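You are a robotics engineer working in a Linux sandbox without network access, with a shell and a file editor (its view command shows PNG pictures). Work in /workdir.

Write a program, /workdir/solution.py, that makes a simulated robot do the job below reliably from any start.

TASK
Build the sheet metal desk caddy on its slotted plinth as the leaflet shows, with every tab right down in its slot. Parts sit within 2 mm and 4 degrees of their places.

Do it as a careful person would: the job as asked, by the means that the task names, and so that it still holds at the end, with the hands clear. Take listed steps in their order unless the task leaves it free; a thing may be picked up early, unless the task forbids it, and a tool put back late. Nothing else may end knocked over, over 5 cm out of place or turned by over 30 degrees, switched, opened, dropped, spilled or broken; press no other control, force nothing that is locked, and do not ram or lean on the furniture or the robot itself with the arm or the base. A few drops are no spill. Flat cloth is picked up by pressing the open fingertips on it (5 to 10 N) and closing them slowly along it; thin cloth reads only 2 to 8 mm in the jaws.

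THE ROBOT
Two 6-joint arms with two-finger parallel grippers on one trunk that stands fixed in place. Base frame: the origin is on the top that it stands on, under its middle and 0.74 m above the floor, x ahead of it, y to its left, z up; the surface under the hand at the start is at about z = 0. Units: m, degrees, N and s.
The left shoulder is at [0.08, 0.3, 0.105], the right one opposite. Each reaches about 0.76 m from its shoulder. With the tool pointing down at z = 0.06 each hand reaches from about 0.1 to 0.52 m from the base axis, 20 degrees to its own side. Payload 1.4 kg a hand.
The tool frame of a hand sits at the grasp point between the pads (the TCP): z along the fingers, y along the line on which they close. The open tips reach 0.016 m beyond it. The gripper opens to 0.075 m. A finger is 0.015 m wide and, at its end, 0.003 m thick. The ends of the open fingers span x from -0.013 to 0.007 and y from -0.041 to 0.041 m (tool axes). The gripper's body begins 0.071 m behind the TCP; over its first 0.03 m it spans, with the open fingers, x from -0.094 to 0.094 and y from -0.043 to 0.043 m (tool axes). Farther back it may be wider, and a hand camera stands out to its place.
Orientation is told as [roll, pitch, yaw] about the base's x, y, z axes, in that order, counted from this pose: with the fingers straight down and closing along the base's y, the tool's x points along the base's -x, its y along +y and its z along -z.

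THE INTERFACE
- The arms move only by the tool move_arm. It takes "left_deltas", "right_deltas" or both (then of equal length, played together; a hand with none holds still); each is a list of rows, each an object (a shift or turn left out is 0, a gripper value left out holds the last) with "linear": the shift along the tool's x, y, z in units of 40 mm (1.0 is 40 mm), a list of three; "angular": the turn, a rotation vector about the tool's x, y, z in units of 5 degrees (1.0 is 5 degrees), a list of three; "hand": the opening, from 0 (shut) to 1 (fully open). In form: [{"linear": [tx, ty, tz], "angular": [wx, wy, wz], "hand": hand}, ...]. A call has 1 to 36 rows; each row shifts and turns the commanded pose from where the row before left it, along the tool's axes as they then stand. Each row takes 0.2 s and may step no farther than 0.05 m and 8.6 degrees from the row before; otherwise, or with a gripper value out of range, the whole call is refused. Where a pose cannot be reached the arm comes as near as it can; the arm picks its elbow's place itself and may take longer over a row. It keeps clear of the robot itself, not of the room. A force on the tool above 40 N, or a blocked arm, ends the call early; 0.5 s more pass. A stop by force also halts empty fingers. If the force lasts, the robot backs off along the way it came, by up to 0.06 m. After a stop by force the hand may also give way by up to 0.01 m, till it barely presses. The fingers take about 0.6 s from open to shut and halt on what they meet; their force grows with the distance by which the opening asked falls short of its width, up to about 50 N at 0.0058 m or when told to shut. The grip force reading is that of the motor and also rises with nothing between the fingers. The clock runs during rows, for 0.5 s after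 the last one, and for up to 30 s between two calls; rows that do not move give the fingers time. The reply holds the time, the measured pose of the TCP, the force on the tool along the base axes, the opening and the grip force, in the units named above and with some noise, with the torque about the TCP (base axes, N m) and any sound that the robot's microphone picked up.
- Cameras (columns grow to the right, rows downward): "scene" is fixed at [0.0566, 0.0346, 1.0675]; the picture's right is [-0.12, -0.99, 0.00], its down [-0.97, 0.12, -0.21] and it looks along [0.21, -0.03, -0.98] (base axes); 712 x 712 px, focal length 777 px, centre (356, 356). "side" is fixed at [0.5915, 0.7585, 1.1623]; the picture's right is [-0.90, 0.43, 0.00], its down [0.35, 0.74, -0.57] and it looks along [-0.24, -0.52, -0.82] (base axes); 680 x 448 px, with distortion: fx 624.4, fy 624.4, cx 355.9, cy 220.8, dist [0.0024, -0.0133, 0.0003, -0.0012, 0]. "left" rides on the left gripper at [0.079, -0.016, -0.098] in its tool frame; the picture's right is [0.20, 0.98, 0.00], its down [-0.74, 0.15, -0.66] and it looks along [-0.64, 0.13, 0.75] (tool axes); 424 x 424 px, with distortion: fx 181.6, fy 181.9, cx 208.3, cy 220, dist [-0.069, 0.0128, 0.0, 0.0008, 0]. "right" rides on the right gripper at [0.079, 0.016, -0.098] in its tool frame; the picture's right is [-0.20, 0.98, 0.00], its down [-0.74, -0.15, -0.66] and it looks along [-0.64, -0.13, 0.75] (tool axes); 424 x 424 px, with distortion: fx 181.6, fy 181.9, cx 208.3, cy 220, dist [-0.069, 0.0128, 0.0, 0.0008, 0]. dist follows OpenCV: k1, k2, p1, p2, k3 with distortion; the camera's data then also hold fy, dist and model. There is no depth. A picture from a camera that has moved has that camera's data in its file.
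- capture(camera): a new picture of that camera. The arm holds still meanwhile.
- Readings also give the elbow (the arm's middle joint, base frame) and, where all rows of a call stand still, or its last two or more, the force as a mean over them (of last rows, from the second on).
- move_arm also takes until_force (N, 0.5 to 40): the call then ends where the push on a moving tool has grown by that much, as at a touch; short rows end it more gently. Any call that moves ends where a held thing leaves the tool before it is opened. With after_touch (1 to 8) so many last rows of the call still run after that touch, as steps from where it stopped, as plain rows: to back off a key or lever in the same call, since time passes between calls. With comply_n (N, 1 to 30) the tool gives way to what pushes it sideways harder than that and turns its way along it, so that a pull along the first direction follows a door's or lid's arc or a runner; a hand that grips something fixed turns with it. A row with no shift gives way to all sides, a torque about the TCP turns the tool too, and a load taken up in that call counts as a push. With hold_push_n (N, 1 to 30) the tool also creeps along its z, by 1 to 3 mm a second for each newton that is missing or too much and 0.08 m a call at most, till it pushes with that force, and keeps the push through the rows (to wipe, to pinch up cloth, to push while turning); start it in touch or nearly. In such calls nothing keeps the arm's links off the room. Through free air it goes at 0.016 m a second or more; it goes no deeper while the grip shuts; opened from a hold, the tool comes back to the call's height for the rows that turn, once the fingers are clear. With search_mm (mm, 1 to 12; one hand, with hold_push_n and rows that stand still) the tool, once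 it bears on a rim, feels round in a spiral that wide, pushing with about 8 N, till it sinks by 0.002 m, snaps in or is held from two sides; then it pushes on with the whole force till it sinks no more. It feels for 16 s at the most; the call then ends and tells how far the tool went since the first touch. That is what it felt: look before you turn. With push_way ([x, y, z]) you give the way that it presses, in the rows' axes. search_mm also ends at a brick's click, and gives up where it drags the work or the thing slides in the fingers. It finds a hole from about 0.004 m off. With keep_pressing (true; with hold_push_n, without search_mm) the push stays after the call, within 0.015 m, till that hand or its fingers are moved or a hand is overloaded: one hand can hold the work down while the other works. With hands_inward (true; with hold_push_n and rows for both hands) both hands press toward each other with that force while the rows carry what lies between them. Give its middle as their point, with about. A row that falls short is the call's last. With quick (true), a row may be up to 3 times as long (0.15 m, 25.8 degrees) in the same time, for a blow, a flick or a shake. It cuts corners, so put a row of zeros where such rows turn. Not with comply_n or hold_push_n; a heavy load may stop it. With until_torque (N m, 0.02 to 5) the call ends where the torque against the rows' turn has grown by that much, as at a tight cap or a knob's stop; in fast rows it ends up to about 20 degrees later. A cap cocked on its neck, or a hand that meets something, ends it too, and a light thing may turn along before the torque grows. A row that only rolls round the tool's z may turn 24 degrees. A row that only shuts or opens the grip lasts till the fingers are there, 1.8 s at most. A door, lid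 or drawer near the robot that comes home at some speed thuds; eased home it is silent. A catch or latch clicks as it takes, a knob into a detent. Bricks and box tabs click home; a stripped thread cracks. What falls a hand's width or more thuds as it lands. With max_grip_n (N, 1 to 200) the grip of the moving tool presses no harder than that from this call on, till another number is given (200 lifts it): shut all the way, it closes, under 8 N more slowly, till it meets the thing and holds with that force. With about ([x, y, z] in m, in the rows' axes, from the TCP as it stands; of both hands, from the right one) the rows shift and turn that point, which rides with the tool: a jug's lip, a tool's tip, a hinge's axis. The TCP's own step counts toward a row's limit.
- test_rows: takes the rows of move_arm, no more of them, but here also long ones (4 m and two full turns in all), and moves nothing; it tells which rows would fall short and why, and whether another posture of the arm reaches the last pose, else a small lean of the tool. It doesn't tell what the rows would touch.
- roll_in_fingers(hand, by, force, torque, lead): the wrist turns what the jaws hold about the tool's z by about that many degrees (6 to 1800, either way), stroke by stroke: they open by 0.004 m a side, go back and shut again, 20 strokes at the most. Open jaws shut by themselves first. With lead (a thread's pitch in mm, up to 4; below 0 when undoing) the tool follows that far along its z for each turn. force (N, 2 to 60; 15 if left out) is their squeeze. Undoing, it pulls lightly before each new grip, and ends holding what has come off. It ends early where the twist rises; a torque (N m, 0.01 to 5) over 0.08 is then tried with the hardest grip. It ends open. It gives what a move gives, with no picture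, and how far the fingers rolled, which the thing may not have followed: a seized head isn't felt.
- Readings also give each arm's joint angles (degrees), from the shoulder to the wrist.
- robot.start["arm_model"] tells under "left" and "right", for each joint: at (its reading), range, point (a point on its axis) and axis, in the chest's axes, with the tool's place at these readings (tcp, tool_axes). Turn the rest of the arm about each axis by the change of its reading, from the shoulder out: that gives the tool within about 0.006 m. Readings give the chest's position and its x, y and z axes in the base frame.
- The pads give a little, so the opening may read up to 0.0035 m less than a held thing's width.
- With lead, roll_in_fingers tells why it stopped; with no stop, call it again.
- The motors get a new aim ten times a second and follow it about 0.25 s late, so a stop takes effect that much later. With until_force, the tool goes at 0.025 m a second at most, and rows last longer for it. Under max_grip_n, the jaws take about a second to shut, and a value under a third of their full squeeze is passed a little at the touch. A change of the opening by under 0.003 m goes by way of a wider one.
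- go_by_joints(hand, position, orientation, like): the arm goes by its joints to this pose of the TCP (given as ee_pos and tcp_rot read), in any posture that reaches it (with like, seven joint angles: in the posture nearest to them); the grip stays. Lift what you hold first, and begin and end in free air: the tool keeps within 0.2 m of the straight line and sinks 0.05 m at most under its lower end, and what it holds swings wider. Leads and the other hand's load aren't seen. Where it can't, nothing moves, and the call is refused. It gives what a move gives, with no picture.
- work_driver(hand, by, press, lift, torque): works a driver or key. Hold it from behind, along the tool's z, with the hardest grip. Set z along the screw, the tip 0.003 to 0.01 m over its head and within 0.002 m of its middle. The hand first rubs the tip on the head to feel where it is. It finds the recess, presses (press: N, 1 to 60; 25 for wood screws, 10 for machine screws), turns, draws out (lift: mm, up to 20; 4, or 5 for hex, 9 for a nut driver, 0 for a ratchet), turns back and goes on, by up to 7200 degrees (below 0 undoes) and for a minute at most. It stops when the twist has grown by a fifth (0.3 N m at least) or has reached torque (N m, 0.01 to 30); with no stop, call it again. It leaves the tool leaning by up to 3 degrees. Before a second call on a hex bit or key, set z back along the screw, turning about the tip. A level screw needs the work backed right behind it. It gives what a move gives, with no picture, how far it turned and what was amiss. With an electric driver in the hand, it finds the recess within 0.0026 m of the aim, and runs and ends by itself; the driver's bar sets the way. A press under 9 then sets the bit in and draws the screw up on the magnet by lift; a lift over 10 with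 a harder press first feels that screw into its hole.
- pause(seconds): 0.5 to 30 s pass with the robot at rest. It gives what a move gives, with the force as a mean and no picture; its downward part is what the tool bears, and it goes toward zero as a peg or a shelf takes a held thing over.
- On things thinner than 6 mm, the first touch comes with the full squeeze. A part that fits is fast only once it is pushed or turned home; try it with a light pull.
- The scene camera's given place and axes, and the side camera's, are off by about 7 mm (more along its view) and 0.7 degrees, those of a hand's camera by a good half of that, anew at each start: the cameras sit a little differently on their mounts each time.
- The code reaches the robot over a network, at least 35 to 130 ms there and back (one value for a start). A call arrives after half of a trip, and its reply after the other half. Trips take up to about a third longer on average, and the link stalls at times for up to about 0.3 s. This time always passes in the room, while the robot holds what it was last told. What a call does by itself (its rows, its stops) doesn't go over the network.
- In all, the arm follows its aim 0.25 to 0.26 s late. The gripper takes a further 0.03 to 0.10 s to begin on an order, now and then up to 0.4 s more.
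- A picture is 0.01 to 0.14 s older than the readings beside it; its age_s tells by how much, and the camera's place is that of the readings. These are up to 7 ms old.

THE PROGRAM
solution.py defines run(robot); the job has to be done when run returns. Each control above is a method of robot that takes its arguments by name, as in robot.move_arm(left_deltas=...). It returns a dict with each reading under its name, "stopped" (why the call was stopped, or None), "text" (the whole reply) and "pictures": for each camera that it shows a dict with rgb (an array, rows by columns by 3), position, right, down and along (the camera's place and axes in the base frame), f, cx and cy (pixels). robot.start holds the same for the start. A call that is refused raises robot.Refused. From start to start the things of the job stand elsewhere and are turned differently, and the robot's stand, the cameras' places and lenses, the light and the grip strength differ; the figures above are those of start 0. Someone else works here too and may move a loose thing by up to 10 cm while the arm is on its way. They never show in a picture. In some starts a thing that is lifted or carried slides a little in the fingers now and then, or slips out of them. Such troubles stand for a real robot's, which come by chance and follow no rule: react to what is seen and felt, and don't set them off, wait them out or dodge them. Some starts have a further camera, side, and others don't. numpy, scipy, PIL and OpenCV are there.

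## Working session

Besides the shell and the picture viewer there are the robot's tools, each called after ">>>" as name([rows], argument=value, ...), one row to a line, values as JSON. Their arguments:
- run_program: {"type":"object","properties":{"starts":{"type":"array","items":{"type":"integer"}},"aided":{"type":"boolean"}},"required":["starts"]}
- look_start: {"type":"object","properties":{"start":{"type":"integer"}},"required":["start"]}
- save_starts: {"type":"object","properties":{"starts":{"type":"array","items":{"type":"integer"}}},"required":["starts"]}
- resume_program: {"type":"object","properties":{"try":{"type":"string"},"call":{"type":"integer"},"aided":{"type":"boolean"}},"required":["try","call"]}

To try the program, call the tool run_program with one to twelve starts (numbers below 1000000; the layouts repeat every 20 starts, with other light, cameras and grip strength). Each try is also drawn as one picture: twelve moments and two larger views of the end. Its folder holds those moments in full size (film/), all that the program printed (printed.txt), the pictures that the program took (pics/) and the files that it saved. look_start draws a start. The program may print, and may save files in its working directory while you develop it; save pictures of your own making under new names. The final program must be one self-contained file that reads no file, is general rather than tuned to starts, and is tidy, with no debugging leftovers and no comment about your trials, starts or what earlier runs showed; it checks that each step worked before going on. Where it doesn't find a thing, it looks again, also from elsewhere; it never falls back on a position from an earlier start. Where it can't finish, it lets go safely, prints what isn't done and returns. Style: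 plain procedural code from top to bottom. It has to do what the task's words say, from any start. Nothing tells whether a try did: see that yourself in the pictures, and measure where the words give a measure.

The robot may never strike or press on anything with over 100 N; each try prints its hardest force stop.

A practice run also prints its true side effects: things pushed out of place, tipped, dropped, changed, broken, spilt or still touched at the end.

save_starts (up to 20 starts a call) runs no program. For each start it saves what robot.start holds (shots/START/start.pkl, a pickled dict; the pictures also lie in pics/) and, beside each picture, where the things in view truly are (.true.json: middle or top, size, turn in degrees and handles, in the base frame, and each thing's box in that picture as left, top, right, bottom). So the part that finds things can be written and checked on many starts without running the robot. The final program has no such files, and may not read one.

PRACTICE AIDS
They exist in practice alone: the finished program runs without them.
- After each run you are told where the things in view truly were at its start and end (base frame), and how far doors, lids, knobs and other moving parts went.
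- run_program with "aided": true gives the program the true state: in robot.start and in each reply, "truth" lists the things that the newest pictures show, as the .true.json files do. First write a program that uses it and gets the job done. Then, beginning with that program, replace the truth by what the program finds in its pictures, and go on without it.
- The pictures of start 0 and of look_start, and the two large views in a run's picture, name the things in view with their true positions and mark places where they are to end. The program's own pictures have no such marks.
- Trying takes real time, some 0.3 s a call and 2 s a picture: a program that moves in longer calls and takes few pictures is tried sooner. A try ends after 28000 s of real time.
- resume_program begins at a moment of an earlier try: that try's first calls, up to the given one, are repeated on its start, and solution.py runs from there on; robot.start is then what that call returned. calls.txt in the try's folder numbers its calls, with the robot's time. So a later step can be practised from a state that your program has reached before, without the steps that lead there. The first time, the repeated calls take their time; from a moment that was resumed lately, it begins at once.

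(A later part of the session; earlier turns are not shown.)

```bash
cd /workdir; cat src/e_room.py src/f_plan.py
```

```text
# ---------------------------------------------------------------- keeping clear of things

ROOMY = 30 * MM
# While a part's place is unknown it may stand anywhere, so the hands keep above this height.
TALLEST = 100 * MM


def slack(arm, q):
    """How far true joint angles (..., 6), and their readings too, are from the ends of their ranges."""
    return np.minimum(q - LOW - np.maximum(arm["offsets"], 0), HIGH - q + np.minimum(arm["offsets"], 0))


def reachable(arm, q, margin=3 * DEG):
    return (slack(arm, q) > margin).all(-1)


def leaned_out(arm, T, margin=3 * DEG):
    """Joint angles for tool poses (..., 4, 4), the tool leaning outward as far as the wrist needs it; NaN if that won't do."""
    q = np.full(T.shape[:-2] + (6,), np.nan)
    for leans in ([0], range(2, 14, 2), range(14, 50, 3)):
        wanted = T[np.isnan(q[..., 0])]
        bearing = turn(2, np.arctan2(wanted[:, 1, 3] - arm["base"][1], wanted[:, 0, 3] - arm["base"][0]))
        poses = bearing @ turn(1, -np.array(leans)[:, None] * DEG) @ np.swapaxes(bearing, 1, 2) @ wanted
        poses[..., :3, 3] = wanted[:, :3, 3]
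        tries = joints_for(arm["base"], poses)
        fine = reachable(arm, tries, margin)
        q[np.isnan(q[..., 0])] = np.where(fine.any(0)[:, None], tries[fine.argmax(0), np.arange(len(wanted))], np.nan)
    return q


def raised(T, rises):
    """Poses (..., 4, 4) at each of these heights over themselves (..., n, 4, 4)."""
    poses = np.repeat(T[..., None, :, :], len(rises), -3)
    poses[..., 2, 3] += rises
    return poses


def hand_solids(opening):
    return np.concatenate([fingers(opening), HAND_BODY])


def surroundings(job, hand, without=()):
    """What an arm has to keep clear of: balls (centre and radius), solids and the walls' places."""
    balls = [np.c_[apply(pose, MODEL[name]["cloud"]),
                   np.full(len(MODEL[name]["cloud"]), 1 * MM if name in job["placed"] or name == PLINTH else 4 * MM)]
             for name, pose in job["pose"].items() if name not in without]
    solids = list(FITTINGS)
    if PLINTH in job["pose"]:
        solids.append(apply(job["pose"][PLINTH], MODEL[PLINTH]["hull"]))
    if job["leaflet"] is not None:
        solids += list(apply(job["leaflet"], LEAFLET))
        rim = np.concatenate([np.linspace(LEAFLET[0][a], LEAFLET[0][b], 30) for a, b in ((0, 1), (1, 3), (2, 3))])
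        balls.append(np.c_[apply(job["leaflet"], rim), np.zeros(len(rim))])
    other = job["right" if hand == "left" else "left"]
    q = other["q"]
    balls.append(np.c_[arm_balls(other["base"], q)] + [0, 0, 0, 0.01])
    corners = apply(tool_at(other["base"], q), hand_solids(FULL_OPENING).reshape(-1, 3))
    balls.append(np.c_[corners, np.full(len(corners), 0.025)])
    balls.append(np.array([[0, 0, z, 0.03] for z in np.arange(0.1, 0.6, 0.025)]))
    return dict(balls=np.concatenate(balls), planes=planes_of(np.array(solids)), sides=job["sides"], floor=job["floor"])


def outside(planes, points):
    """How far points (n, 3) lie outside the nearest of these solids."""
    flat = planes.transpose(1, 0, 2).reshape(-1, 4)
    return (flat[:, :3] @ points.T + flat[:, 3:]).reshape(6, len(planes), len(points)).max(0).min(0)


def ball_gaps(poses, solids, balls):
    """For each pose, how far solids given in its frame are from the balls (p, 4) or (n, p, 4), up to ROOMY."""
    local = (balls[..., :3] - poses[:, None, :3, 3]) @ poses[:, :3, :3]
    radii = np.broadcast_to(balls[..., 3], local.shape[:2])
    beyond = np.maximum(solids.min((0, 1)) - local, local - solids.max((0, 1)))
    near = np.nonzero(np.maximum(np.maximum(beyond[..., 0], beyond[..., 1]), beyond[..., 2]) < ROOMY + radii)
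    gaps = np.full(len(poses), ROOMY)
    np.minimum.at(gaps, near[0], outside(planes_of(solids), local[near]) - radii[near])
    return gaps


def within(balls, points, distance):
    """The balls that come so near to the box around these points."""
    points = points.reshape(-1, 3)
    return balls[np.maximum(points.min(0) - balls[:, :3], balls[:, :3] - points.max(0)).max(1) < distance + balls[:, 3]]


def clearance(arm, q, opening, room, load=None):
    """The least gap to the room for each of these postures (n, 6); a load is a hull and its poses in the tool's frame."""
    T = tool_at(arm["base"], q)
    centres, radii = arm_balls(arm["base"], q)
    own = np.concatenate([centres[:, :5], np.broadcast_to(radii[:5, None] - 14 * MM, (len(q), 5, 1))], -1)
    points, sizes, gaps = [centres[:, 3:]], [radii[3:]], []
    for poses, solids in [(T, hand_solids(opening))] + ([(T @ load[1], load[0][None])] if load else []):
        points.append(apply(poses, solids.reshape(-1, 3)))
        sizes.append(np.zeros(8 * len(solids)))
        gaps += [ball_gaps(poses, solids, within(room["balls"], points[-1], ROOMY)), ball_gaps(poses, solids, own)]
    tall = within(room["balls"], centres[:, 2:], 0.06 + ROOMY)
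    links = (cdist(centres[:, 2:].reshape(-1, 3), tall[:, :3]) - tall[:, 3]).min(1, initial=1)
    points, sizes = np.concatenate(points, 1), np.concatenate(sizes)
    walls = np.min([points[..., 2] - room["floor"], 0.72 - points[..., 0], points[..., 0] + 0.25,
                    points[..., 1] - room["sides"][0], room["sides"][1] - points[..., 1],
                    outside(room["planes"], points.reshape(-1, 3)).reshape(len(q), -1)], 0)
    return np.min(gaps + [(links.reshape(len(q), -1) - radii[2:]).min(1), (walls - sizes).min(1)], 0)


def apart(A, B):
    """How far apart tool poses are, a turn counting as at a lever of 0.25 m."""
    cosine = ((A[..., :3, :3] * B[..., :3, :3]).sum((-1, -2)) - 1) / 2
    return np.maximum(norm(A[..., :3, 3] - B[..., :3, 3]), 0.25 * np.arccos(np.clip(cosine, -1, 1)))


def lengths(arm, q):
    """How far the tool goes from each posture to the next."""
    T = tool_at(arm["base"], q)
    return apart(T[1:], T[:-1])


def filled(arm, route, pace):
    """A route's postures with others between them, no farther apart than pace."""
    path = [route[0]]
    for a, b in zip(route, route[1:]):
        count = int(np.ceil(8 * lengths(arm, np.linspace(a, b, 9)).max() / pace))
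        path += list(np.linspace(a, b, max(count, 1) + 1)[1:])


def waypoints(arm, start, goal, count):
    """Postures that a route may pass: its ends, those over them, some strewn between them and some drawn back."""
    chance = np.random.default_rng(count)
    rises = np.array([0.01, 0.02, 0.035, 0.05, 0.075, 0.1, 0.13])
    climbs = [leaned_out(arm, raised(tool_at(arm["base"], q), rises)) for q in (start, goal)]
    between = start + np.clip(chance.uniform(-0.3, 1.3, (count, 2)), 0, 1)[:, [0, 0, 0, 0, 0, 1]] * (goal - start)
    T = tool_at(arm["base"], between)
    T[:, :2, 3] += chance.normal(0, 0.1, (count, 2)) * chance.random((count, 1))
    T[:, 2, 3] += 0.15 * chance.random(count) ** 2
    drawn = between[:count // 4].copy()
    drawn[:, 0] *= chance.uniform(0, 1.5, len(drawn)).clip(0, 1)
    drawn[:, 1:5] = PARK[1:5] + chance.uniform((-10, -30, -40, -20), (30, 0, 10, 20), (len(drawn), 4)) * DEG
    q = np.vstack([*climbs, leaned_out(arm, T), drawn])
    return np.vstack([start, goal, q[reachable(arm, q)]])


def find_route(arm, start, goal, opening, room, load=None):
    """Postures that lead from start to goal through free air, with a load kept low; or None."""
    ends = tool_at(arm["base"], np.array([start, goal]))
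    at_ends = clearance(arm, np.array([start, goal]), opening, room, load) - 1.5 * MM

    def tightness(q):
        gaps = clearance(arm, q, opening, room, load)
        away = apart(tool_at(arm["base"], q)[:, None], ends)
        least, wanted = (np.minimum((at_ends + slope * away).min(1), most)
                         for slope, most in ((0.05, 7 * MM), (0.25, ROOMY - (10 if load else 3) * MM)))
        return np.where(gaps < least, np.inf, np.maximum(wanted - gaps, 0) ** 2 / (8 * MM) ** 2)

    for count in (0, 200, 500):
        q = waypoints(arm, start, goal, count)
        tight = tightness(q)
        q, tight = q[np.isfinite(tight)], tight[np.isfinite(tight)]
        T = tool_at(arm["base"], q)
        spans, squares = cdist(*[q * [1, 1, 1, 0.6, 0.6, 0.35]] * 2), cdist(T[:, :3, 3], T[:, :3, 3]) ** 2 + 1e-9
        heights = apply(T @ load[1], load[0])[..., 2].min(1) if load else np.zeros(len(q))
        plain = 0.1 + spans * (1 + np.maximum(heights[:, None], heights) / 0.07)
        costs, checked, doubt = plain + np.maximum(tight[:, None], tight), np.zeros(spans.shape, bool), 0 * spans
        for _ in range(20 + count // 3):
            total, before = dijkstra(costs + doubt * ~checked, indices=1, return_predecessors=True)
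            if not np.isfinite(total[0]) or (count == 0 and total[0] > 1.3 * plain[0, 1] + 0.4):
                break
            route = [0]
            while route[-1] != 1:
                route.append(before[route[-1]])
            legs = [(a, b) for a, b in zip(route, route[1:]) if not checked[a, b]]
            if not legs:
                return q[route[1:]]
            for a, b in legs:
                path = filled(arm, q[[a, b]], 0.012)
                tight = tightness(path)
                checked[a, b] = checked[b, a] = True
                costs[a, b] = costs[b, a] = plain[a, b] + tight.max()
                # Other legs that pass near its worst place are likely to be as bad.
                worst = tool_at(arm["base"], np.median(path[tight == tight.max()], 0))[:3, 3]
                off = norm(T[:, :3, 3] - worst) ** 2
                share = np.clip((off[:, None] - off + squares) / (2 * squares), 0, 1)
                passing = off[:, None] + share * (off - off[:, None] - (1 - share) * squares)
                doubt += 0.4 * min(tight.max(), 1) * (np.exp(-passing / 0.035 ** 2) + 0.02 * spans ** 2)
    return None


# ---------------------------------------------------------------- choosing grasps and places

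LIFT = 20 * MM
SPARE = 8 * MM
LOOSE = 2.5 * MM
REGRASP = 3.0


@functools.cache
def grasps_of(name):
    """Ways to hold a part, across it or by a wall: the tool's poses in its frame, the widths and their awkwardness."""
    model = MODEL[name]
    w, d, h = model["size"]
    ex, ey, up = np.eye(3)
    holds = [(share * length * along, n, width, 2 * abs(share) + 1.5 * (abs(share) > 0.4))
             for n, width, along, length in ((ex, w, ey, d), (ey, d, ex, w)) if width <= 50
             for share in ((-0.47, 0.47) if model["open"] and n[1] else (-0.27, 0, 0.27))]
    pinches = []
    for a, b, n in model["walls"]:
        for share in (-0.28, -0.13, 0, 0.28) if model["open"] and n[0] else (-0.28, 0, 0.28):
            point = (a + b) / 2 + share * (b - a) - n
            holds.append((point, n, 2, 0.3 + norm(point) / 50))
            if model["open"] and n[1] and share and h <= 50:
                pinches += [(point + h / 2 * up, up, h, -n, lean, 2.5) for lean in np.arange(-60, 61, 15)]
    depth = min(12, h / 2 - 3)
    ways = [(lean, h - depth, 0) for lean in np.arange(-90, 91, 7.5)]
    ways += [(lean, h - 0.55 * depth, 0.6) for lean in np.arange(-60, 61, 7.5)]
    ways += [(side * lean, h / 2, 0) for side in (1, -1) for lean in np.arange(45, 136, 15)]
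    ways += [(180 + side * lean, 0.55 * depth, 0.6) for side in (1, -1) for lean in (7.5, 22.5, 37.5, 45, 52.5, 67.5)]
    pinches += [(point + height * up, n, width, -up, lean, cost + shallow)
                for (point, n, width, cost), (lean, height, shallow) in itertools.product(holds, ways)]
    grasps = []
    for (point, n, width, inward, lean, cost), side in itertools.product(pinches, (1, -1)):
        y = side * n
        z = inward * np.cos(lean * DEG) + np.cross(inward, y) * np.sin(lean * DEG)
        grasps.append((frame(np.c_[np.cross(y, z), y, z], (point - 7 * z) * MM), width * MM,
                       cost + (min(abs(wrap(lean, 180)), 50) / 45) ** 2))
    poses, widths, costs = map(np.array, zip(*grasps))
    own, free = np.c_[model["cloud"], np.full(len(model["cloud"]), 1 * MM)], np.ones(len(poses), bool)
    for width, gap in itertools.product(set(widths), (LOOSE + 2 * MM, SPARE)):
        free[widths == width] &= ball_gaps(poses[widths == width], hand_solids(width + 2 * gap), own) > 2 * MM
    return dict(poses=poses[free], widths=widths[free], costs=costs[free])


def seats(job, name):
    """The poses in which a part sits in its slots."""
    model = MODEL[name]
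    return job["pose"][PLINTH] @ model["seat"] @ turn(2, np.arange(model["turns"]) * 2 * np.pi / model["turns"])


def staging(job, name, seat):
    """The pose beside its neighbours from which a part slides in over its slots."""
    aside = job["pose"][PLINTH][:3, :2] @ DESIGN[name]["aside"] * MM
    return shift(aside[0], aside[1], LIFT + 2 * MM) @ seat


def way_out(arm, T, margin=3 * DEG):
    """Postures from a grasp back to where the fingertips are clear of the part."""
    return leaned_out(arm, T[..., None, :, :] @ [shift(z=-back * MM) for back in (0, 9, 18, 27, 36)], margin)


def strain(arm, q):
    """How near postures (..., 6) come to the ends of the joints' ranges."""
    return np.exp(-slack(arm, q) / (5 * DEG)).sum(-1) + 0.5 * q[..., 4] ** 2


def built_solids(job):
    """The face planes, in the base frame, of the plinth and the parts in it."""
    return np.concatenate([MODEL[name]["planes"] @ inv(job["pose"][name]) for name in [PLINTH] + job["placed"]])


def blindness(job, arm, name, seat, grasp, width):
    """The cost of seeing little of the plinth, or of a part's lower rim and tabs as they stand on their slots."""
    model = MODEL[name]
    view, pose = dict(arm["lens"], pose=shift(z=TAB) @ seat @ grasp @ arm["mount"]), inv(grasp @ arm["mount"])
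    hand = planes_of(apply(inv(arm["mount"]), hand_solids(width)[:7]))
    points, _, _, _, _ = visible_edges(view, model, pose, hand)
    points = points[points[:, 2] < 0.5 * MM]
    rim = (~ray_hits(inv(pose)[:3, 3], points, built_solids(job)[1:] @ shift(z=TAB) @ seat, grow=3 * MM)).sum()
    slots, _, _, _, _ = visible_edges(view, MODEL[PLINTH], inv(view["pose"]) @ job["pose"][PLINTH],
                                      np.concatenate([hand, model["planes"] @ inv(pose)]))
    print("DEV   blind", rim, len(slots)) if job.get("loud") else None
    return 9 * np.exp(-rim / 5) + 9 * np.exp(-len(slots) / (25 if job["placed"] else 35))


def access(job, hand, name, room, pose, grasps, width, seat, margin):
    """How awkward it is to take or leave a part at a pose with each of these grasps; infinite where it can't be done."""
    arm, T, costs = job[hand], pose @ grasps, np.full(len(grasps), np.inf)
    exact = joints_for(arm["base"], raised(T, np.array([0, TAB + 5 * MM if seat else 4 * MM])))
    aloft = leaned_out(arm, (staging(job, name, pose) if seat else shift(z=LIFT) @ pose) @ grasps, margin)
    q = way_out(arm, T, margin)
    some = np.nonzero(reachable(arm, exact, margin).all(1) & np.isfinite(q).all((1, 2)) & np.isfinite(aloft).all(1))[0]
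    if not len(some):
        return costs
    gaps = np.min([clearance(arm, way[some].reshape(-1, 6), opening, room).reshape(len(some), -1).min(1)
                   for way, opening in ((q, width + 2 * LOOSE), (exact, width - 1 * MM))], 0)
    loaded = clearance(arm, aloft[some], width, room, (MODEL[name]["hull"], inv(grasps[some])))
    for i, gap in zip(some, np.where(loaded > (1.5 if seat else -6) * MM, gaps, 0)):
        if gap > 1.5 * MM:
            costs[i] = (strain(arm, exact[i]).max() + np.exp(-(gap - 2 * MM) / (5 * MM))
                        + (blindness(job, arm, name, pose, grasps[i], width) if seat else 0)
                        + sum(5 * np.exp(-(apart(T[i], tried) / 0.07) ** 2) for tried in job["failed"][name]))
    return costs


def rough_access(job, poses, grasps):
    """Like access, but by reach and the table alone, for each pose, hand and grasp."""
    costs = np.full((len(poses), 2, len(grasps["poses"])), np.inf, np.float32)
    for width in set(grasps["widths"]):
        some = np.nonzero(grasps["widths"] == width)[0]
        corners = apply(grasps["poses"][some], hand_solids(width + 2 * LOOSE).reshape(-1, 3))
        for level in np.unique(poses[:, 2].round(5), axis=0):
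            s = np.nonzero((poses[:, 2].round(5) == level).all(1))[0]
            g = some[(corners @ level[:3]).min(1) + level[3] > 1.5 * MM]
            for h, hand in enumerate(HANDS):
                q = joints_for(job[hand]["base"], poses[s, None] @ grasps["poses"][g])
                costs[s[:, None], h, g] = np.where(reachable(job[hand], q, 1 * DEG), strain(job[hand], q), np.inf)
    return costs


def free_spots(job, name, rests):
    """Poses, for each of these ways to lie, in which the part could be put down on the bare table, and their costs."""
    model, room = MODEL[name], surroundings(job, "left", [name])
    places = np.array(list(itertools.product(np.arange(0.08, 0.5, 0.015), np.arange(-0.45, 0.46, 0.015), [0.0])))
    low = room["balls"][room["balls"][:, 2] < 0.11]
    gaps = np.minimum(cdist(places[:, :2], low[:, :2]).min(1), outside(room["planes"], places + [0, 0, 5 * MM]))
    reach = cdist(places[:, :2], np.array(list(SHOULDER.values()))[:, :2])
    spots, costs = [], []
    for rest in rests:
        spare = gaps - norm(apply(rest, model["hull"])[:, :2]).max()
        merit = np.where((spare > 0.015) & (reach.min(1) > 0.17), np.minimum(spare, 0.06) - 0.1 * np.abs(places[:, 1]), -1)
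        yaws = np.arange(0, 360 / (model["turns"] if tilt_of(rest) < 10 * DEG else 1), 22.5) * DEG
        for _ in range(24):
            best = merit.argmax()
            if merit[best] > -1:
                spots += list(shift(*places[best]) @ turn(2, yaws) @ rest)
                costs += [np.exp(-spare[best] / 0.03) + (tilt_of(rest) > 10 * DEG)] * len(yaws)
                merit[norm(places - places[best]) < 0.055 + 0.12 * abs(places[best, 1])] = -1
    return np.array(spots).reshape(-1, 4, 4), REGRASP + np.array(costs)


def plan_part(job, name, aside=False):
    """The next step toward a part's seat, by way of the table where no one grasp takes it there.

    Gives the hand, the grasp, its width, where the part goes and whether that is its seat; or None.
    With aside, the held part goes to the table in any case.
    """
    model, grasps, held = MODEL[name], grasps_of(name), job["held"]
    if held:
        grasps = {key: np.r_[grasps[key], [value]] for key, value in
                  (("poses", held["grasp"]), ("widths", held["width"]), ("costs", 0.0))}
    rooms = [surroundings(job, hand, [name]) for hand in HANDS]
    goals, last = seats(job, name), len(grasps["poses"]) - 1
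    poses, fees = np.r_[[goals[0] if held else job["pose"][name]], goals], np.r_[np.inf, np.zeros(len(goals))]
    reach = rough_access(job, poses, grasps)
    if aside:
        reach[:, :, last] = np.inf
    checked, best = np.isinf(reach), (np.inf, None)
    for rests, good_enough in (([], 6), (model["rests"][:1], 14), (model["rests"][1:], np.inf)):
        spots, crowding = free_spots(job, name, rests)
        more = rough_access(job, spots, grasps) + 0.7
        poses, fees, reach, checked = np.r_[poses, spots], np.r_[fees, crowding], np.r_[reach, more], np.r_[checked, np.isinf(more)]
        for _ in range(300):
            way, cost = cheapest_way(reach, fees, grasps["costs"], (HANDS.index(held["hand"]), last) if held else None)
            doubtful = [(s, h, g) for s, h, g in way if not checked[s, h, g]]
            if not doubtful:
                best = min(best, (cost, way), key=lambda choice: choice[0])
                break
            for s, h, g in doubtful:
                alike = np.nonzero(~checked[s, h] & (grasps["widths"] == grasps["widths"][g]))[0]
                alike = alike[np.argsort(apart(grasps["poses"][alike], grasps["poses"][g]))[:1 if held and g == last else 40]]
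                reach[s, h, alike] = access(job, HANDS[h], name, rooms[h], poses[s], grasps["poses"][alike], grasps["widths"][g],
                                            fees[s] == 0, (1 if held and g == last else 3) * DEG)
                checked[s, h, alike] = True
        print("DEV stage", len(poses), _, best[0])
        if best[0] < good_enough:
            break
    if not best[1]:
        return None
    s, h, g = best[1][0 if held else 1]
    return dict(hand=HANDS[h], grasp=grasps["poses"][g], width=grasps["widths"][g], pose=poses[s], seat=fees[s] == 0, cost=best[0])


def cheapest_way(reach, fees, grasp_costs, holding):
    """The (pose, hand, grasp) of each taking and leaving between pose 0, or a hold, and a pose without a fee; and the cost."""
    onward, carrying = np.where(fees == 0, 0, np.inf), []
    for _ in range(4):
        some = np.nonzero(np.isfinite(onward))[0]
        totals = reach[some] + onward[some, None, None].astype(np.float32)
        carrying.append((totals.min(0), some, totals))
        onward = np.where(fees == 0, 0, fees + (reach + (carrying[-1][0] + grasp_costs).astype(np.float32)).min((1, 2)))
    way, s, total = [], 0, None
    for to_go, some, totals in carrying[::-1]:
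        if not way and holding:
            (h, g), total = holding, to_go[holding]
        else:
            costs = reach[s] + to_go + grasp_costs
            h, g = np.unravel_index(costs.argmin(), costs.shape)
            total = total or costs[h, g]
            way.append((s, h, g))
        s = some[totals[:, h, g].argmin()]
        way.append((s, h, g))
        if fees[s] == 0:
            break
    return (way, total) if np.isfinite(total) else ([], np.inf)
```

```bash
cd /workdir; cat src/g_move.py
```

```text
# ---------------------------------------------------------------- moving

EMPTY = 0.45 * MM


class Setback(Exception):
    """A step didn't work, but may with another try."""


class Stuck(Exception):
    """The job can't go on."""


def take_readings(job, reply):
    for hand in HANDS:
        arm = job[hand]
        arm["q"] = joints_for(arm["base"], read_tool(reply, hand)) + arm["offsets"]
        arm["opening"] = reply[hand + "_grip_width"]
        arm["force"] = np.array(reply[hand + "_ft_force"])
    job["reply"] = reply
    return reply["stopped"]


def tool_of(arm):
    return tool_at(arm["base"], arm["q"])


def held_by(job, hand):
    return job["held"] if job["held"] and job["held"]["hand"] == hand else None


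def send(job, hand, rows, **options):
    """Plays rows and watches the hand's load; gives why they were stopped, or None."""
    stopped = None
    for start in range(0, len(rows), 36):
        stopped = take_readings(job, job["robot"].move_arm(**{hand + "_deltas": rows[start:start + 36]}, **options))
        if stopped:
            print("DEV stopped", stopped)
            take_readings(job, job["robot"].pause(seconds=0.5))
            break
    if held_by(job, hand) and job[hand]["opening"] < EMPTY:
        job["held"], job["upset"] = None, True
        print("DEV slipped at", tool_of(job[hand])[:3, 3], job["reply"]["clock"])
        rise(job, hand, 0.04)
        raise Setback("it slipped out of the fingers")
    return stopped


def play(job, hand, route, pace=0.03, opening=None, **options):
    """Moves an arm through these postures, slowly near each of them."""
    arm = job[hand]
    path = [arm["q"]]
    for goal in route:
        start, marks = path[-1], [1e-9]
        length = 8 * lengths(arm, np.linspace(start, goal, 9)).max()
        while len(marks) == 1 or marks[-1] < length:
            marks.append(marks[-1] + min(pace, 0.012 + 0.4 * min(marks[-1], length - marks[-1])))
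        path += [start + (goal - start) * mark / marks[-1] for mark in marks[1:]]
    poses = tool_at(arm["base"], np.array(path) - arm["offsets"])
    steps = [untwist(inv(a) @ b) for a, b in zip(poses, poses[1:])]
    rows = [{"linear": (step[:3] / 0.04).tolist(), "angular": (step[3:] / (5 * DEG)).tolist()} for step in steps]
    if opening is not None:
        rows[0]["hand"] = float(min(opening / FULL_OPENING, 1))
    return send(job, hand, rows, **options)


def rise(job, hand, step, **options):
    """Moves a hand straight up, or down, as far as its arm can."""
    arm = job[hand]
    q = leaned_out(arm, shift(z=step) @ tool_of(arm), -1 * DEG)
    return "out of reach" if np.isnan(q).any() else play(job, hand, [q], **options)


def set_jaws(job, hand, opening):
    send(job, hand, [{"hand": float(min(opening / FULL_OPENING, 1))}, {}, {}])


def short_of(arm, q):
    """How far an arm's tool is from where it would be in this posture."""
    return apart(tool_of(arm), tool_at(arm["base"], q))


def travel(job, hand, goal, opening=None):
    """Takes an arm through free air to a posture; tells whether it got there."""
    arm, held = job[hand], held_by(job, hand)
    room = surroundings(job, hand, [job["held"]["name"]] if job["held"] else [])
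    load = held and (MODEL[held["name"]]["hull"], inv(held["grasp"]))
    route = None if np.isnan(goal).any() else find_route(arm, arm["q"], goal, max(arm["opening"], opening or 0), room, load)
    if route is None:
        print("DEV no route", hand, np.degrees(goal).round())
        return False
    stopped = play(job, hand, route, opening=opening)
    print("DEV travel", hand, len(route), dev(untwist(inv(tool_at(arm["base"], goal)) @ tool_of(arm))))
    job["upset"] |= bool(stopped)
    return not stopped and short_of(arm, goal) < 0.02


def park(job, hand):
    goal = PARK + [(22 if hand == "left" else -15) * DEG, 0, 0, 0, 0, 0]
    return np.abs(job[hand]["q"] - goal).max() < 10 * DEG or travel(job, hand, goal)


def other_hand(hand):
    return HANDS[1 - HANDS.index(hand)]


# ---------------------------------------------------------------- looking

def look(job, camera):
    """A new picture, with its camera's true pose, the solids in front of it and the pixels to disregard."""
    view = make_view(job["robot"].capture(camera=camera)["pictures"][camera])
    if camera in HANDS:
        arm = job[camera]
        view["joints"] = joints_for(arm["base"], view["pose"] @ inv(arm["nominal"]))
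        view["pose"] = tool_at(arm["base"], view["joints"] + arm["offsets"]) @ arm["mount"]
    else:
        view["pose"] = job["scene fix"] @ view["pose"]
    return with_robot(job, view, camera)


def with_robot(job, view, camera):
    solids, balls = [*FITTINGS], []
    for hand in HANDS:
        arm = job[hand]
        if hand == camera:
            solids += list(apply(view["pose"] @ inv(arm["mount"]), hand_solids(arm["opening"])[:7]))
        else:
            solids += list(apply(tool_of(arm), hand_solids(arm["opening"])))
            balls += list(np.c_[arm_balls(arm["base"], arm["q"])])
    view["robot"] = shade(view, solids, balls)
    view["screens"] = planes_of(apply(inv(view["pose"]), np.array(solids[len(FITTINGS):])))
    return view


def hidden_from(job, view, pale=False):
    """The pixels in which no loose part is to be looked for."""
    solids = [] if job["leaflet"] is None else list(apply(job["leaflet"], LEAFLET))
    if pale and PLINTH in job["pose"]:
        solids += [apply(job["pose"][name], MODEL[name]["hull"]) for name in [PLINTH] + job["placed"]]
    return view["robot"] | shade(view, solids)


def in_clear_view(view, hidden, points):
    """Which of these points show well enough for a part to be recognised there."""
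    eye = view["pose"][:3, 3]
    seen = apply(inv(view["pose"]), points)
    pixels = project(view, seen)
    columns, rows = np.clip(pixels.round().astype(int), 0, np.array(hidden.shape[::-1]) - 1).T
    return (in_picture(view, pixels, 8) & ~hidden[rows, columns] & (seen[:, 2] > 0.02)
            & (eye[2] > 0.55 * norm(points - eye)))


def at_rest(view, T, rest, level=0.0):
    """The resting pose nearest to a pose seen in the camera's frame, along its line of sight."""
    eye, pose = view["pose"][:3, 3], view["pose"] @ T @ inv(rest)
    spot = eye + (pose[:3, 3] - eye) * (level - eye[2]) / (pose[2, 3] - eye[2])
    return shift(*spot) @ turn(2, yaw_of(pose)) @ rest


def loose_parts(job):
    return [name for name in DESIGN if name not in job["placed"] and not (job["held"] and job["held"]["name"] == name)]


def note_parts(job, view, names):
    """Brings the places of these loose parts up to date; gives the fits of those that show."""
    fits = {}
    for name in names:
        hidden, rests = hidden_from(job, view, DESIGN[name]["hue"] is None), MODEL[name]["rests"]
        if "joints" not in view and name in job["pose"]:
            pose, shown = job["pose"][name], 1 - hidden.astype(np.float32)
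            spot = pose[:3, 3] * [1, 1, 0]
            score, *match = match_outline(view, MODEL[name], paint_map(view, DESIGN[name]["hue"]) * shown, shown, spot,
                                          [shift(*-spot) @ pose], [0])
            print("DEV confirm", name, "%.2f" % score, score and (match[2] - spot).round(4))
            if score > 0.85 and norm(match[2] - spot) < 0.012:
                continue
        fit = find_part(view, name, hidden, view["screens"], rests if job["upset"] else rests[:1])
        if fit and fit["score"] > 0.85 and fit["share"] > 0.6:
            fits[name] = fit
            job["pose"][name] = at_rest(view, fit["pose"], fit["rest"])
            y = job["pose"][name][1, 3]
            job["sides"] = min(job["sides"][0], y - 0.12), max(job["sides"][1], y + 0.14)
        elif name in job["pose"] and in_clear_view(view, hidden, apply(job["pose"][name], MODEL[name]["cloud"])).mean() > 0.9:
            print("DEV lost", name, fit and (fit["score"], fit["share"]))
            del job["pose"][name]
    return fits


def lookouts(job, hand):
    """Postures high over the table that are free now, and the hand camera's poses in them."""
    arm, chance = job[hand], np.random.default_rng(0)
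    bearing, radius, height, lean, roll = chance.uniform((-2, 0.12, 0.14, -0.5, -1.9), (2, 0.44, 0.2, 0.15, 1.9), (900, 5)).T
    T = turn(2, bearing) @ turn(1, lean) @ turn(0, chance.normal(0, 0.2, 900)) @ turn(2, roll) @ FINGERS_DOWN
    T[:, :3, 3] = np.c_[arm["base"][0] + radius * np.cos(bearing), arm["base"][1] + radius * np.sin(bearing), height]
    q = joints_for(arm["base"], T)
    q = q[reachable(arm, q, 6 * DEG)]
    q = q[clearance(arm, q, FULL_OPENING, dict(surroundings(job, hand), floor=0.1)) > 0.022]
    return q, tool_at(arm["base"], q) @ arm["mount"]


def in_sight(cameras, points):
    """For each hand camera's pose, which points would lie in the part of its picture that the fingers leave free."""
    x, y, z = np.moveaxis(apply(inv(cameras), points), -1, 0)
    return ((np.abs(x) < 0.9 * z) & (y > -0.95 * z) & (y < -0.1 * z)
            & (cameras[:, 2:3, 3] > 0.58 * np.sqrt(x * x + y * y + z * z)))


def look_around(job, notice):
    """Shows notice new pictures, of the table's least seen places first, until it is content."""
    places = np.array(list(itertools.product(np.arange(-0.03, 0.62, 0.03), np.arange(-0.63, 0.64, 0.03), [0.03])))
    interest = np.ones(len(places))
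    camera, visited = "scene", []
    for _ in range(20):
        view = look(job, camera)
        if notice(view):
            return True
        hidden = hidden_from(job, view)
        interest *= np.where(in_clear_view(view, cv2.dilate(hidden.astype(np.uint8), np.ones((15, 15))) > 0, places), 0.15, 1)
        if job["leaflet"] is not None:
            interest *= outside(planes_of(apply(job["leaflet"], LEAFLET)), places * [1, 1, 0.2]) > 0
        if camera != "scene":
            camera = "scene"
            continue
        choices = []
        for hand in HANDS:
            q, cameras = lookouts(job, hand)
            choices += list(zip(in_sight(cameras, places) @ interest, itertools.repeat(hand), map(tuple, q)))
        for _, hand, q in [choice for choice in sorted(choices, reverse=True) if choice[2] not in visited][:6]:
            visited.append(q)
            if park(job, other_hand(hand)) and travel(job, hand, np.array(q), FULL_OPENING):
                camera = hand
                break
    return False


def locate_parts(job):
    """Looks where the loose parts are now, and searches for any whose place is unknown."""
    def notice(view):
        note_parts(job, view, [name for name in loose_parts(job) if "joints" not in view or name not in job["pose"]])
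        return all(name in job["pose"] for name in loose_parts(job))

    return look_around(job, notice)


def calibrate(job):
    """Finds how far the joints truly stand from their readings, from views of the plinth."""
    sightings = []
    for hand in HANDS:
        arm, used = job[hand], []
        q, cameras = lookouts(job, hand)
        corners = apply(job["pose"][PLINTH], MODEL[PLINTH]["hull"][1::2] * 0.8)
        merit = in_sight(cameras, corners).sum(1) - 8 * norm(cameras[:, :3, 3] - corners.mean(0))
        while len(used) < 7 and sum(s[0] == hand for s in sightings) < 3:
            novelty = np.min([norm(q - u) for u in used], 0) if used else 0
            used.append(q[np.argmax(merit + np.minimum(novelty, 1.8) - 5 * (novelty == 0))])
            if travel(job, hand, used[-1]):
                view = look(job, hand)
                fit = find_plinth(view)
                print("DEV calib", hand, np.degrees(used[-1]).round(), fit and fit["count"])
                if fit and fit["count"] > 100:
                    sightings.append((hand, view["joints"], fit["pose"]))
        park(job, hand)
    if not sightings:
        raise Stuck("the hand cameras don't see the plinth")

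    def misses(v):
        plinth = shift(v[12], v[13], PLINTH_TOP) @ turn(2, v[14])
        rows = [v[:12] / np.tile([1.5, 0.6, 0.6, 2.5, 1.5, 3.5], 2) / DEG / 2]
        for hand, q, seen in sightings:
            camera = tool_at(job[hand]["base"], q + v[:12].reshape(2, 6)[HANDS.index(hand)]) @ job[hand]["mount"]
            rows.append(untwist(inv(plinth) @ camera @ seen) / np.repeat([1.5 * MM, 0.4 * DEG], 3) / 2)
        return np.concatenate(rows)

    v = np.r_[np.zeros(12), job["pose"][PLINTH][:2, 3], yaw_of(job["pose"][PLINTH])]
    for loss in ("soft_l1", "cauchy"):
        v = least_squares(misses, v, loss=loss, x_scale=0.01).x
    print("DEV offsets", np.degrees(v[:12]).round(1), v[12:14].round(4), np.degrees(v[14]).round(1), "worst", np.abs(misses(v)[12:]).reshape(-1, 6).max(1).round(1))
    for hand, offsets in zip(HANDS, v[:12].reshape(2, 6)):
        job[hand]["offsets"] = offsets
    take_readings(job, job["reply"])
    job["pose"][PLINTH] = shift(v[12], v[13], PLINTH_TOP) @ turn(2, v[14])


def set_out(robot):
    """The job's state, as far as the start tells it."""
    job = {"robot": robot, "pose": {}, "placed": [], "held": None, "failed": {name: [] for name in DESIGN},
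           "upset": False, "leaflet": None, "sides": (-0.5, 0.52), "scene fix": SAME}
    for hand in HANDS:
        view = make_view(robot.start["pictures"][hand])
        nominal = inv(read_tool(robot.start, hand)) @ view["pose"]
        mount, share = find_mount(view, nominal, robot.start[hand + "_grip_width"])
        job[hand] = dict(base=SHOULDER[hand], offsets=np.zeros(6), nominal=nominal, mount=mount if share > 0.5 else nominal)
    take_readings(job, robot.start)
    return job


def survey(job):
    """Raises the arms, finds the leaflet and the plinth, and brings arms and cameras into one frame."""
    view = with_robot(job, make_view(job["robot"].start["pictures"]["scene"]), "scene")
    job["leaflet"] = find_leaflet(view, view["robot"])
    for hand in HANDS:
        arm = job[hand]
        play(job, hand, [leaned_out(arm, shift(-0.06, 0, 0.035) @ tool_of(arm))])
        park(job, hand)

    def notice(view):
        if job["leaflet"] is None:
            job["leaflet"] = find_leaflet(view, view["robot"])
        fit = find_plinth(view)
        if fit:
            job["pose"][PLINTH] = at_rest(view, fit["pose"], SAME, PLINTH_TOP)
        return fit

    if not look_around(job, notice):
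        raise Stuck("the plinth is nowhere to be seen")
    calibrate(job)
    view = look(job, "scene")
    fit = find_plinth(view)
    if fit:
        seen, plinth = view["pose"] @ fit["pose"], job["pose"][PLINTH]
        job["scene fix"] = shift(*plinth[:3, 3]) @ turn(2, yaw_of(plinth) - yaw_of(seen)) @ shift(*-seen[:3, 3])
        view["pose"] = job["scene fix"] @ view["pose"]
        leaflet = find_leaflet(view, with_robot(job, view, "scene")["robot"])
        job["leaflet"] = job["leaflet"] if leaflet is None else leaflet
```

```bash
cd /workdir; cat src/h_job.py
```

```text
# ---------------------------------------------------------------- handling a part

# The joints that a lift leaves still are turned this far and back, so their friction always ends on one side.
SHAKE = np.array([0.6, 0, 0, 0, -0.9, 0.9]) * DEG


def assembly_of(job):
    return [(MODEL[PLINTH], SAME)] + [(MODEL[name], inv(job["pose"][PLINTH]) @ job["pose"][name]) for name in job["placed"]]


def move_assembly(job, plinth):
    change = plinth @ inv(job["pose"][PLINTH])
    for name in [PLINTH] + job["placed"]:
        job["pose"][name] = change @ job["pose"][name]


def best_fit(view, members, guess, known, screens, near, far):
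    """The best fit from the guess and the near starts, and from the far ones until one matches well."""
    fits = [fit_body(view, members, guess, known, screens, (3, 2, 1.5, 1.2), start) for start in [guess, *near]]
    for start in far:
        if max(fit["share"] for fit in fits) > 0.8:
            break
        fits.append(fit_body(view, members, guess, known, screens, start=start))
    most = max(fit["count"] for fit in fits)
    return max(fits, key=lambda fit: fit["match"] * (fit["count"] > 0.6 * most))


def see_held(job, view, screens=NO_SOLIDS):
    """Measures how the held part sits in the fingers; gives its fit, or None where it isn't there.

    What an earlier, fuller view told is kept, unless the part has plainly slid since.
    """
    held = job["held"]
    members, screens = [(MODEL[held["name"]], SAME)], np.concatenate([view["screens"], screens])
    to_camera, place = inv(job[held["hand"]]["mount"]), inv(held["grasp"])
    fit = best = held.get("best")
    if best:
        give = inv(moved_to(spread(0.1, 0.1), inv(to_camera) @ best["pose"]))
        fit = fit_body(view, members, best["pose"], inv(2 * inv(best["info"]) + give), screens, (2, 1.5, 1.2))
    if not best or fit["match"] < 0.9 * held["match"]:
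        slides = sorted(itertools.product((0, -3, 3, -7, 7), (0, 3, -3, 7, -7, 13), (0, -8, 8, -18, 18)),
                        key=lambda slide: norm(np.array(slide)))
        starts = [to_camera @ shift(x * MM, 0, z * MM) @ turn(1, angle * DEG) @ place for x, z, angle in slides]
        pinched = moved_to(spread(np.array([4, 0.6, 4]), np.array([0.7, 4, 0.7])), place)
        fresh = best_fit(view, members, to_camera @ place, pinched, screens, starts[1:9], starts[9::2])
        print("DEV fresh %.2f %.2f %d" % (fresh["match"], fresh["share"], fresh["count"]), fit and "was %.2f" % fit["match"])
        if not best or (fresh["match"] > fit["match"] + 0.1 and fresh["count"] > 0.9 * fit["count"]):
            fit = held["best"] = fresh
    held["match"] = fit["match"]
    print("DEV held %.2f %.2f %d" % (fit["match"], fit["share"], fit["count"]), dev(untwist(inv(to_camera) @ fit["pose"] @ inv(place))))
    if fit["share"] < 0.55 or fit["count"] < 20:
        return None
    held["grasp"] = inv(fit["pose"]) @ to_camera
    return fit


def see_assembly(job, view, screens):
    """Measures where the plinth stands; gives its fit, or None where it isn't near its last place."""
    plinth = job["pose"][PLINTH]
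    guess = inv(view["pose"]) @ plinth
    starts = [guess @ shift(x * MM, y * MM) for x, y in itertools.product((0, -5, 5), repeat=2)]
    fit = best_fit(view, assembly_of(job), guess, resting(plinth, 4, 1.5, 2, 0.5),
                   np.concatenate([view["screens"], screens]), [], starts)
    print("DEV asm %.2f %.2f %d" % (fit["match"], fit["share"], fit["count"]), dev(untwist(inv(guess) @ fit["pose"])))
    if fit["share"] < 0.55 or fit["count"] < 30:
        return None
    return fit


def dev(v):
    return np.round(np.r_[v[:3] / MM, v[3:] / DEG], 2)


def jaw_opening(job, hand, name, way, width):
    """The opening that keeps the fingers farthest from both the part and its neighbours along a way."""
    gaps, room = np.arange(LOOSE, SPARE + 0.1 * MM, 0.5 * MM), surroundings(job, hand, [name])
    free = [min(gap, clearance(job[hand], way, width + 2 * gap, room).min()) for gap in gaps]
    print("DEV gap", gaps[np.argmax(free)] / MM, max(free) / MM)
    return width + 2 * gaps[np.argmax(free)]


def pick(job, name, plan):
    """Takes a part off the table."""
    hand, grasp, width = plan["hand"], plan["grasp"], plan["width"]
    arm, planned, model = job[hand], job["pose"][name], MODEL[name]
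    way = way_out(arm, planned @ grasp)
    if not (park(job, other_hand(hand)) and travel(job, hand, way[-1], jaw_opening(job, hand, name, way, width))):
        job["failed"][name].append(planned @ grasp)
        raise Setback("the hand found no way to it")
    for _ in range(3):
        view = look(job, hand)
        near = [other for other in loose_parts(job) if other in job["pose"] and norm((job["pose"][other] - planned)[:3, 3]) < 0.2]
        fit = note_parts(job, view, near).get(name)
        if not fit:
            job["failed"][name].append(planned @ grasp)
            raise Setback("it doesn't show where it was")
        seen = min((view["pose"] @ fit["pose"] @ turn(2, k * 2 * np.pi / model["turns"]) for k in range(model["turns"])),
                   key=lambda pose: apart(pose, planned))
        print("DEV pick %.2f %.2f" % (fit["score"], fit["share"]), dev(untwist(inv(planned) @ seen)))
        way = way_out(arm, seen @ grasp, 0.5 * DEG)
        if (norm((seen - planned)[:3, 3]) > 0.015 or apart(seen, planned) > 0.06 or np.isnan(way).any()
                or clearance(arm, way, width + 2 * LOOSE, surroundings(job, hand, [name])).min() < -1 * MM):
            raise Setback("things don't stand as they did")
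        if short_of(arm, way[-1]) < 7 * MM:
            break
        play(job, hand, way[-1:])
    stopped = play(job, hand, way[:2:-1]) or play(job, hand, way[2::-1], until_force=14)
    print("DEV down", dev(untwist(inv(seen @ grasp) @ tool_of(arm))))
    if short_of(arm, way[0]) > 3 * MM and not stopped:
        play(job, hand, way[:1], until_force=10)
        print("DEV down", dev(untwist(inv(seen @ grasp) @ tool_of(arm))))
    if short_of(arm, way[0]) < 7 * MM:
        set_jaws(job, hand, 0)
        if arm["opening"] > EMPTY and abs(arm["opening"] - width) < 5 * MM:
            job["held"] = dict(name=name, hand=hand, grasp=inv(seen) @ tool_of(arm), width=width)
            job["held"]["grasp"] = grasp @ twist(untwist(inv(grasp) @ job["held"]["grasp"]) * [1, 0, 1, 0, 1, 0])
            del job["pose"][name]
            rise(job, hand, LIFT + 4 * MM)
            print("DEV lifted", arm["opening"])
            if see_held(job, look(job, hand)):
                return
            bear_down(job, hand, LIFT + 4 * MM)
            job["held"], job["pose"][name] = None, seen
        set_jaws(job, hand, max(jaw_opening(job, hand, name, way, width), arm["opening"] + 2 * LOOSE))
    play(job, hand, way[1:])
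    job["failed"][name].append(seen @ grasp)
    job["upset"] = True
    raise Setback("the fingers didn't get hold of it")


def in_seat_frame(job, view, name, part):
    """A fitted part's pose in the frame of its nearest seat, as the same picture shows the plinth."""
    plinth = see_assembly(job, view, MODEL[name]["planes"] @ inv(part["pose"]))
    if not plinth:
        raise Setback("the plinth doesn't show where it was")
    move_assembly(job, at_rest(view, plinth["pose"], SAME, PLINTH_TOP))
    poses = inv(plinth["pose"] @ inv(job["pose"][PLINTH]) @ seats(job, name)) @ part["pose"]
    return poses[np.argmax(poses[:, 0, 0])]


def sight(job):
    """The held part's pose in the frame of its seat, from a new picture."""
    held = job["held"]
    name, arm = held["name"], job[held["hand"]]
    view = look(job, held["hand"])
    part = see_held(job, view, built_solids(job) @ view["pose"])
    if not part:
        raise Setback("it doesn't show in the fingers as it did")
    pose = in_seat_frame(job, view, name, part)
    held["anchor"] = pose @ held["grasp"] @ inv(tool_of(arm))
    held["eye"] = unit((pose @ inv(part["pose"]))[:3, 3] - [0, 0, MODEL[name]["height"] / 3])
    print("DEV sight", dev(untwist(pose)), "tips", (tab_offsets(name, pose).mean(0) / MM).round(2), "F", arm["force"])
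    return pose


def felt(job):
    """The held part's pose in the frame of its seat, by the readings since the last picture."""
    held = job["held"]
    return held["anchor"] @ tool_of(job[held["hand"]]) @ inv(held["grasp"])


def posture_for(job, pose):
    """The joint angles that bring the held part to a pose in the frame of its seat."""
    held = job["held"]
    q = joints_for(job[held["hand"]]["base"], inv(held["anchor"]) @ pose @ held["grasp"])
    if np.isnan(q).any():
        raise Setback("the arm doesn't reach its seat")
    return q


def tab_offsets(name, pose):
    """How far the tabs' tips are from their places, for a pose in the seat's frame."""
    return apply(pose, MODEL[name]["tips"]) - MODEL[name]["tips"]


def is_seated(name, pose):
    """Whether a pose in the seat's frame is that of a part with every tab right down."""
    offsets = tab_offsets(name, pose)
    return np.abs(offsets[:, :2]).max() < 2.5 * MM and offsets[:, 2].max() < 2.5 * MM and tilt_of(pose) < 2.5 * DEG


def is_near(pose, mm, degrees):
    """Whether a pose in the seat's frame lies so near to straight over the slots."""
    return norm(pose[:2, 3]) < mm * MM and norm(untwist(pose)[3:]) < degrees * DEG


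def bear_down(job, hand, drop, force=2.0):
    """Lowers a hand by drop, and on in short steps until it bears on something with about this force."""
    arm, stalls = job[hand], 0
    for step in [drop] + [3.5 * MM] * 12:
        before = tool_of(arm)[2, 3]
        if rise(job, hand, -step, pace=4 * MM):
            break
        stalls = stalls + 1 if before - tool_of(arm)[2, 3] < 1 * MM else 0
        print("DEV   bear %.1f sank %.1f" % (step / MM, (before - tool_of(arm)[2, 3]) / MM), arm["force"])
        if arm["force"][2] > force + 7 or stalls > force / 2.5 + (arm["force"][2] < force):
            break


def ease_off(job, hand):
    """Takes a hand's weight off what it bears on, without lifting it."""
    arm = job[hand]
    level = tool_of(arm)[2, 3]
    for _ in range(6):
        if arm["force"][2] < 2 or tool_of(arm)[2, 3] > level + 0.4 * MM:
            break
        rise(job, hand, max(2.5, arm["force"][2] - 2) * MM)


def hover(job):
    """Brings the held part from beside its seat to just over its slots."""
    hand, pose = job["held"]["hand"], sight(job)
    if not is_near(pose, 25, 20):
        raise Setback("it isn't beside its seat")
    for tries in range(4):
        if play(job, hand, [posture_for(job, shift(z=TAB + (8 if tries == 0 else 5) * MM))], pace=5 * MM):
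            break
        print("DEV hover", dev(untwist(felt(job))))
        if is_near(felt(job), 1.5, 1.5) and felt(job)[2, 3] < TAB + 9 * MM:
            break


def tap_in(job):
    """Sets the held part down on its slots, correcting each miss by sight, until it sits in them."""
    held = job["held"]
    name, hand, arm = held["name"], held["hand"], job[held["hand"]]
    # The pictures tell the slots' place only to a fraction of a millimetre; each miss rules out a little more.
    aims = np.array(list(itertools.product(np.arange(-2, 2.1, 0.2), repeat=2))) * MM
    odds = 1 / (1 + (norm(aims + 0.35 * MM * unit(held["eye"][:2])) / (0.8 * MM)) ** 2) ** 2
    window = np.exp(-(cdist(aims, aims) / (0.8 * MM)) ** 2)
    drop = felt(job)[2, 3] - TAB + 3 * MM
    for misses in range(14):
        bear_down(job, hand, drop)
        pose = sight(job)
        for force in (5, 8, 11):
            if not is_near(pose, 8, 6) or is_seated(name, pose) or tab_offsets(name, pose)[:, 2].mean() > TAB - 2.5 * MM:
                break
            play(job, hand, [posture_for(job, shift(z=pose[2, 3] - 2 * MM))])
            bear_down(job, hand, 2 * MM, force)
            pose = sight(job)
        if is_seated(name, pose):
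            print("DEV seated after", misses, "misses")
            return
        if not is_near(pose, 8, 6):
            break
        tips = tab_offsets(name, pose)
        # The tabs stand on the plinth, which settles what the picture leaves open along its line of sight.
        height = (tips[:, 2].min() + tips[:, 2].mean()) / 2
        miss = (tips.mean(0) + np.clip(TAB - height, -1.5 * MM, 1.5 * MM) * 0.7 * held["eye"] / held["eye"][2])[:2]
        odds *= 1 - 0.7 * np.exp(-(np.abs(aims - miss).max(1) / (0.5 * MM)) ** 4)
        step = 0.7 * (aims[np.argmax(window @ odds)] - miss)
        tabs = shift(*(MODEL[name]["tips"] + tips).mean(0))
        lift = max(TAB - height, 0) + max(arm["force"][2], 0) / 0.8 * MM + 9 * MM
        q = posture_for(job, shift(*step, lift) @ tabs @ twist(np.r_[0, 0, 0, -0.6 * untwist(pose)[3:]]) @ inv(tabs) @ pose)
        print("DEV miss", (miss / MM).round(2), "step", (step / MM).round(2), "lift %.1f" % (lift / MM))
        play(job, hand, [q + SHAKE], pace=5 * MM)
        for _ in range(4):
            if felt(job)[2, 3] < max(pose[2, 3], TAB) + 2 * MM:
                rise(job, hand, 4 * MM)
        drop = felt(job)[2, 3] - max(pose[2, 3], TAB - 1 * MM) + 1 * MM
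        print("DEV   up", dev(untwist(felt(job))))
        play(job, hand, [joints_for(arm["base"], shift(z=-5 * MM) @ tool_of(arm)) - SHAKE], pace=3 * MM)
    job["failed"][name].append(tool_of(arm))
    raise Setback("its tabs didn't find their slots")


def release(job):
    """Lets go of the held part where it stands, and draws the hand off it."""
    held = job["held"]
    name, hand, arm = held["name"], held["hand"], job[held["hand"]]
    ease_off(job, hand)
    way = way_out(arm, tool_of(arm), -1 * DEG)
    way = np.vstack([arm["q"], way[1:][np.isfinite(way[1:, 0])]])
    job["held"], job["pose"][name] = None, tool_of(arm) @ inv(held["grasp"])
    set_jaws(job, hand, jaw_opening(job, hand, name, way, held["width"]))
    play(job, hand, way)


def check_seat(job, hand, name):
    """Makes sure by a picture that a part which the hand has just left sits in its slots."""
    view = look(job, hand)
    seat = min(seats(job, name), key=lambda pose: apart(pose, job["pose"][name]))
    screens = np.concatenate([view["screens"], built_solids(job) @ view["pose"]])
    guess = inv(view["pose"]) @ job["pose"][name]
    starts = [guess @ shift(x * MM, y * MM, z * MM) for z in (0, 4, 8) for x, y in ((0, 0), (3, 0), (-3, 0), (0, 3), (0, -3))]
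    part = best_fit(view, [(MODEL[name], SAME)], guess, spread(3, 2), screens, starts[5::5], starts)
    print("DEV left %.2f %.2f %d" % (part["match"], part["share"], part["count"]))
    if part["share"] < 0.55:
        job["upset"] = True
        raise Setback("it doesn't show in its seat")
    pose = in_seat_frame(job, view, name, part)
    print("DEV check", dev(untwist(pose)), (tab_offsets(name, pose).mean(0) / MM).round(2))
    seat = min(seats(job, name), key=lambda pose: apart(pose, seat))
    if not is_seated(name, pose):
        job["pose"][name] = seat @ pose
        raise Setback("it came out of its slots again")
    job["pose"][name] = seat
    job["placed"].append(name)


def seat_part(job, seat):
    """Carries the held part to its seat and leaves it there."""
    held = job["held"]
    name, hand, arm = held["name"], held["hand"], job[held["hand"]]
    if not travel(job, hand, leaned_out(arm, staging(job, name, seat) @ held["grasp"], 0.5 * DEG)):
        job["failed"][name].append(seat @ held["grasp"])
        raise Setback("the hand found no way to its seat")
    try:
        hover(job)
        tap_in(job)
    except Setback:
        if job["held"]:
            rise(job, hand, max(0, seat[2, 3] + LIFT + 8 * MM - (tool_of(arm) @ inv(held["grasp"]))[2, 3]))
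        raise
    release(job)
    check_seat(job, hand, name)


def put_down(job, spot):
    """Stands or lays the held part on the table."""
    held = job["held"]
    name, hand, arm = held["name"], held["hand"], job[held["hand"]]
    if not travel(job, hand, leaned_out(arm, shift(z=LIFT) @ spot @ held["grasp"], 0.5 * DEG)):
        job["failed"][name].append(spot @ held["grasp"])
        raise Setback("the hand found no way to a free place")
    see_held(job, look(job, hand))
    for height in (8 * MM, 4 * MM):
        play(job, hand, [leaned_out(arm, shift(z=height) @ spot @ held["grasp"], -1 * DEG)], pace=6 * MM)
    bear_down(job, hand, 6 * MM)
    job["upset"] |= tilt_of(spot) > 10 * DEG
    release(job)


def fetch(job, name):
    """Finds a part and takes it in a hand."""
    for hand in HANDS:
        park(job, hand)
    locate_parts(job)
    if name not in job["pose"]:
        raise Stuck(f"the {name} is nowhere to be seen")
    plan = plan_part(job, name)
    if not plan:
        raise Stuck(f"no grasp takes the {name} to its seat")
    print("DEV plan", name, plan["hand"], plan["width"], dev(untwist(plan["grasp"] @ FINGERS_DOWN)), plan["seat"], "t", job["reply"]["clock"])
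    pick(job, name, plan)


def build_in(job, name):
    """Takes one part from wherever it is to its seat."""
    for _ in range(16):
        try:
            if not job["held"]:
                fetch(job, name)
            plan = plan_part(job, name)
            if not plan:
                raise Stuck(f"there is no place to put the {name}")
            print("DEV goes to", plan["seat"], plan["pose"][:3, 3].round(3), "%.1f" % plan["cost"])
            if plan["seat"]:
                return seat_part(job, plan["pose"])
            put_down(job, plan["pose"])
        except Setback as reason:
            print(f"The {name}: {reason}.")
    raise Stuck(f"the {name} won't go into its seat")


def run(robot):
    job = set_out(robot)
    try:
        survey(job)
        for name in DESIGN:
            build_in(job, name)
    except Stuck as reason:
        print("Not done:", reason)
    for hand in HANDS:
        park(job, hand)
```

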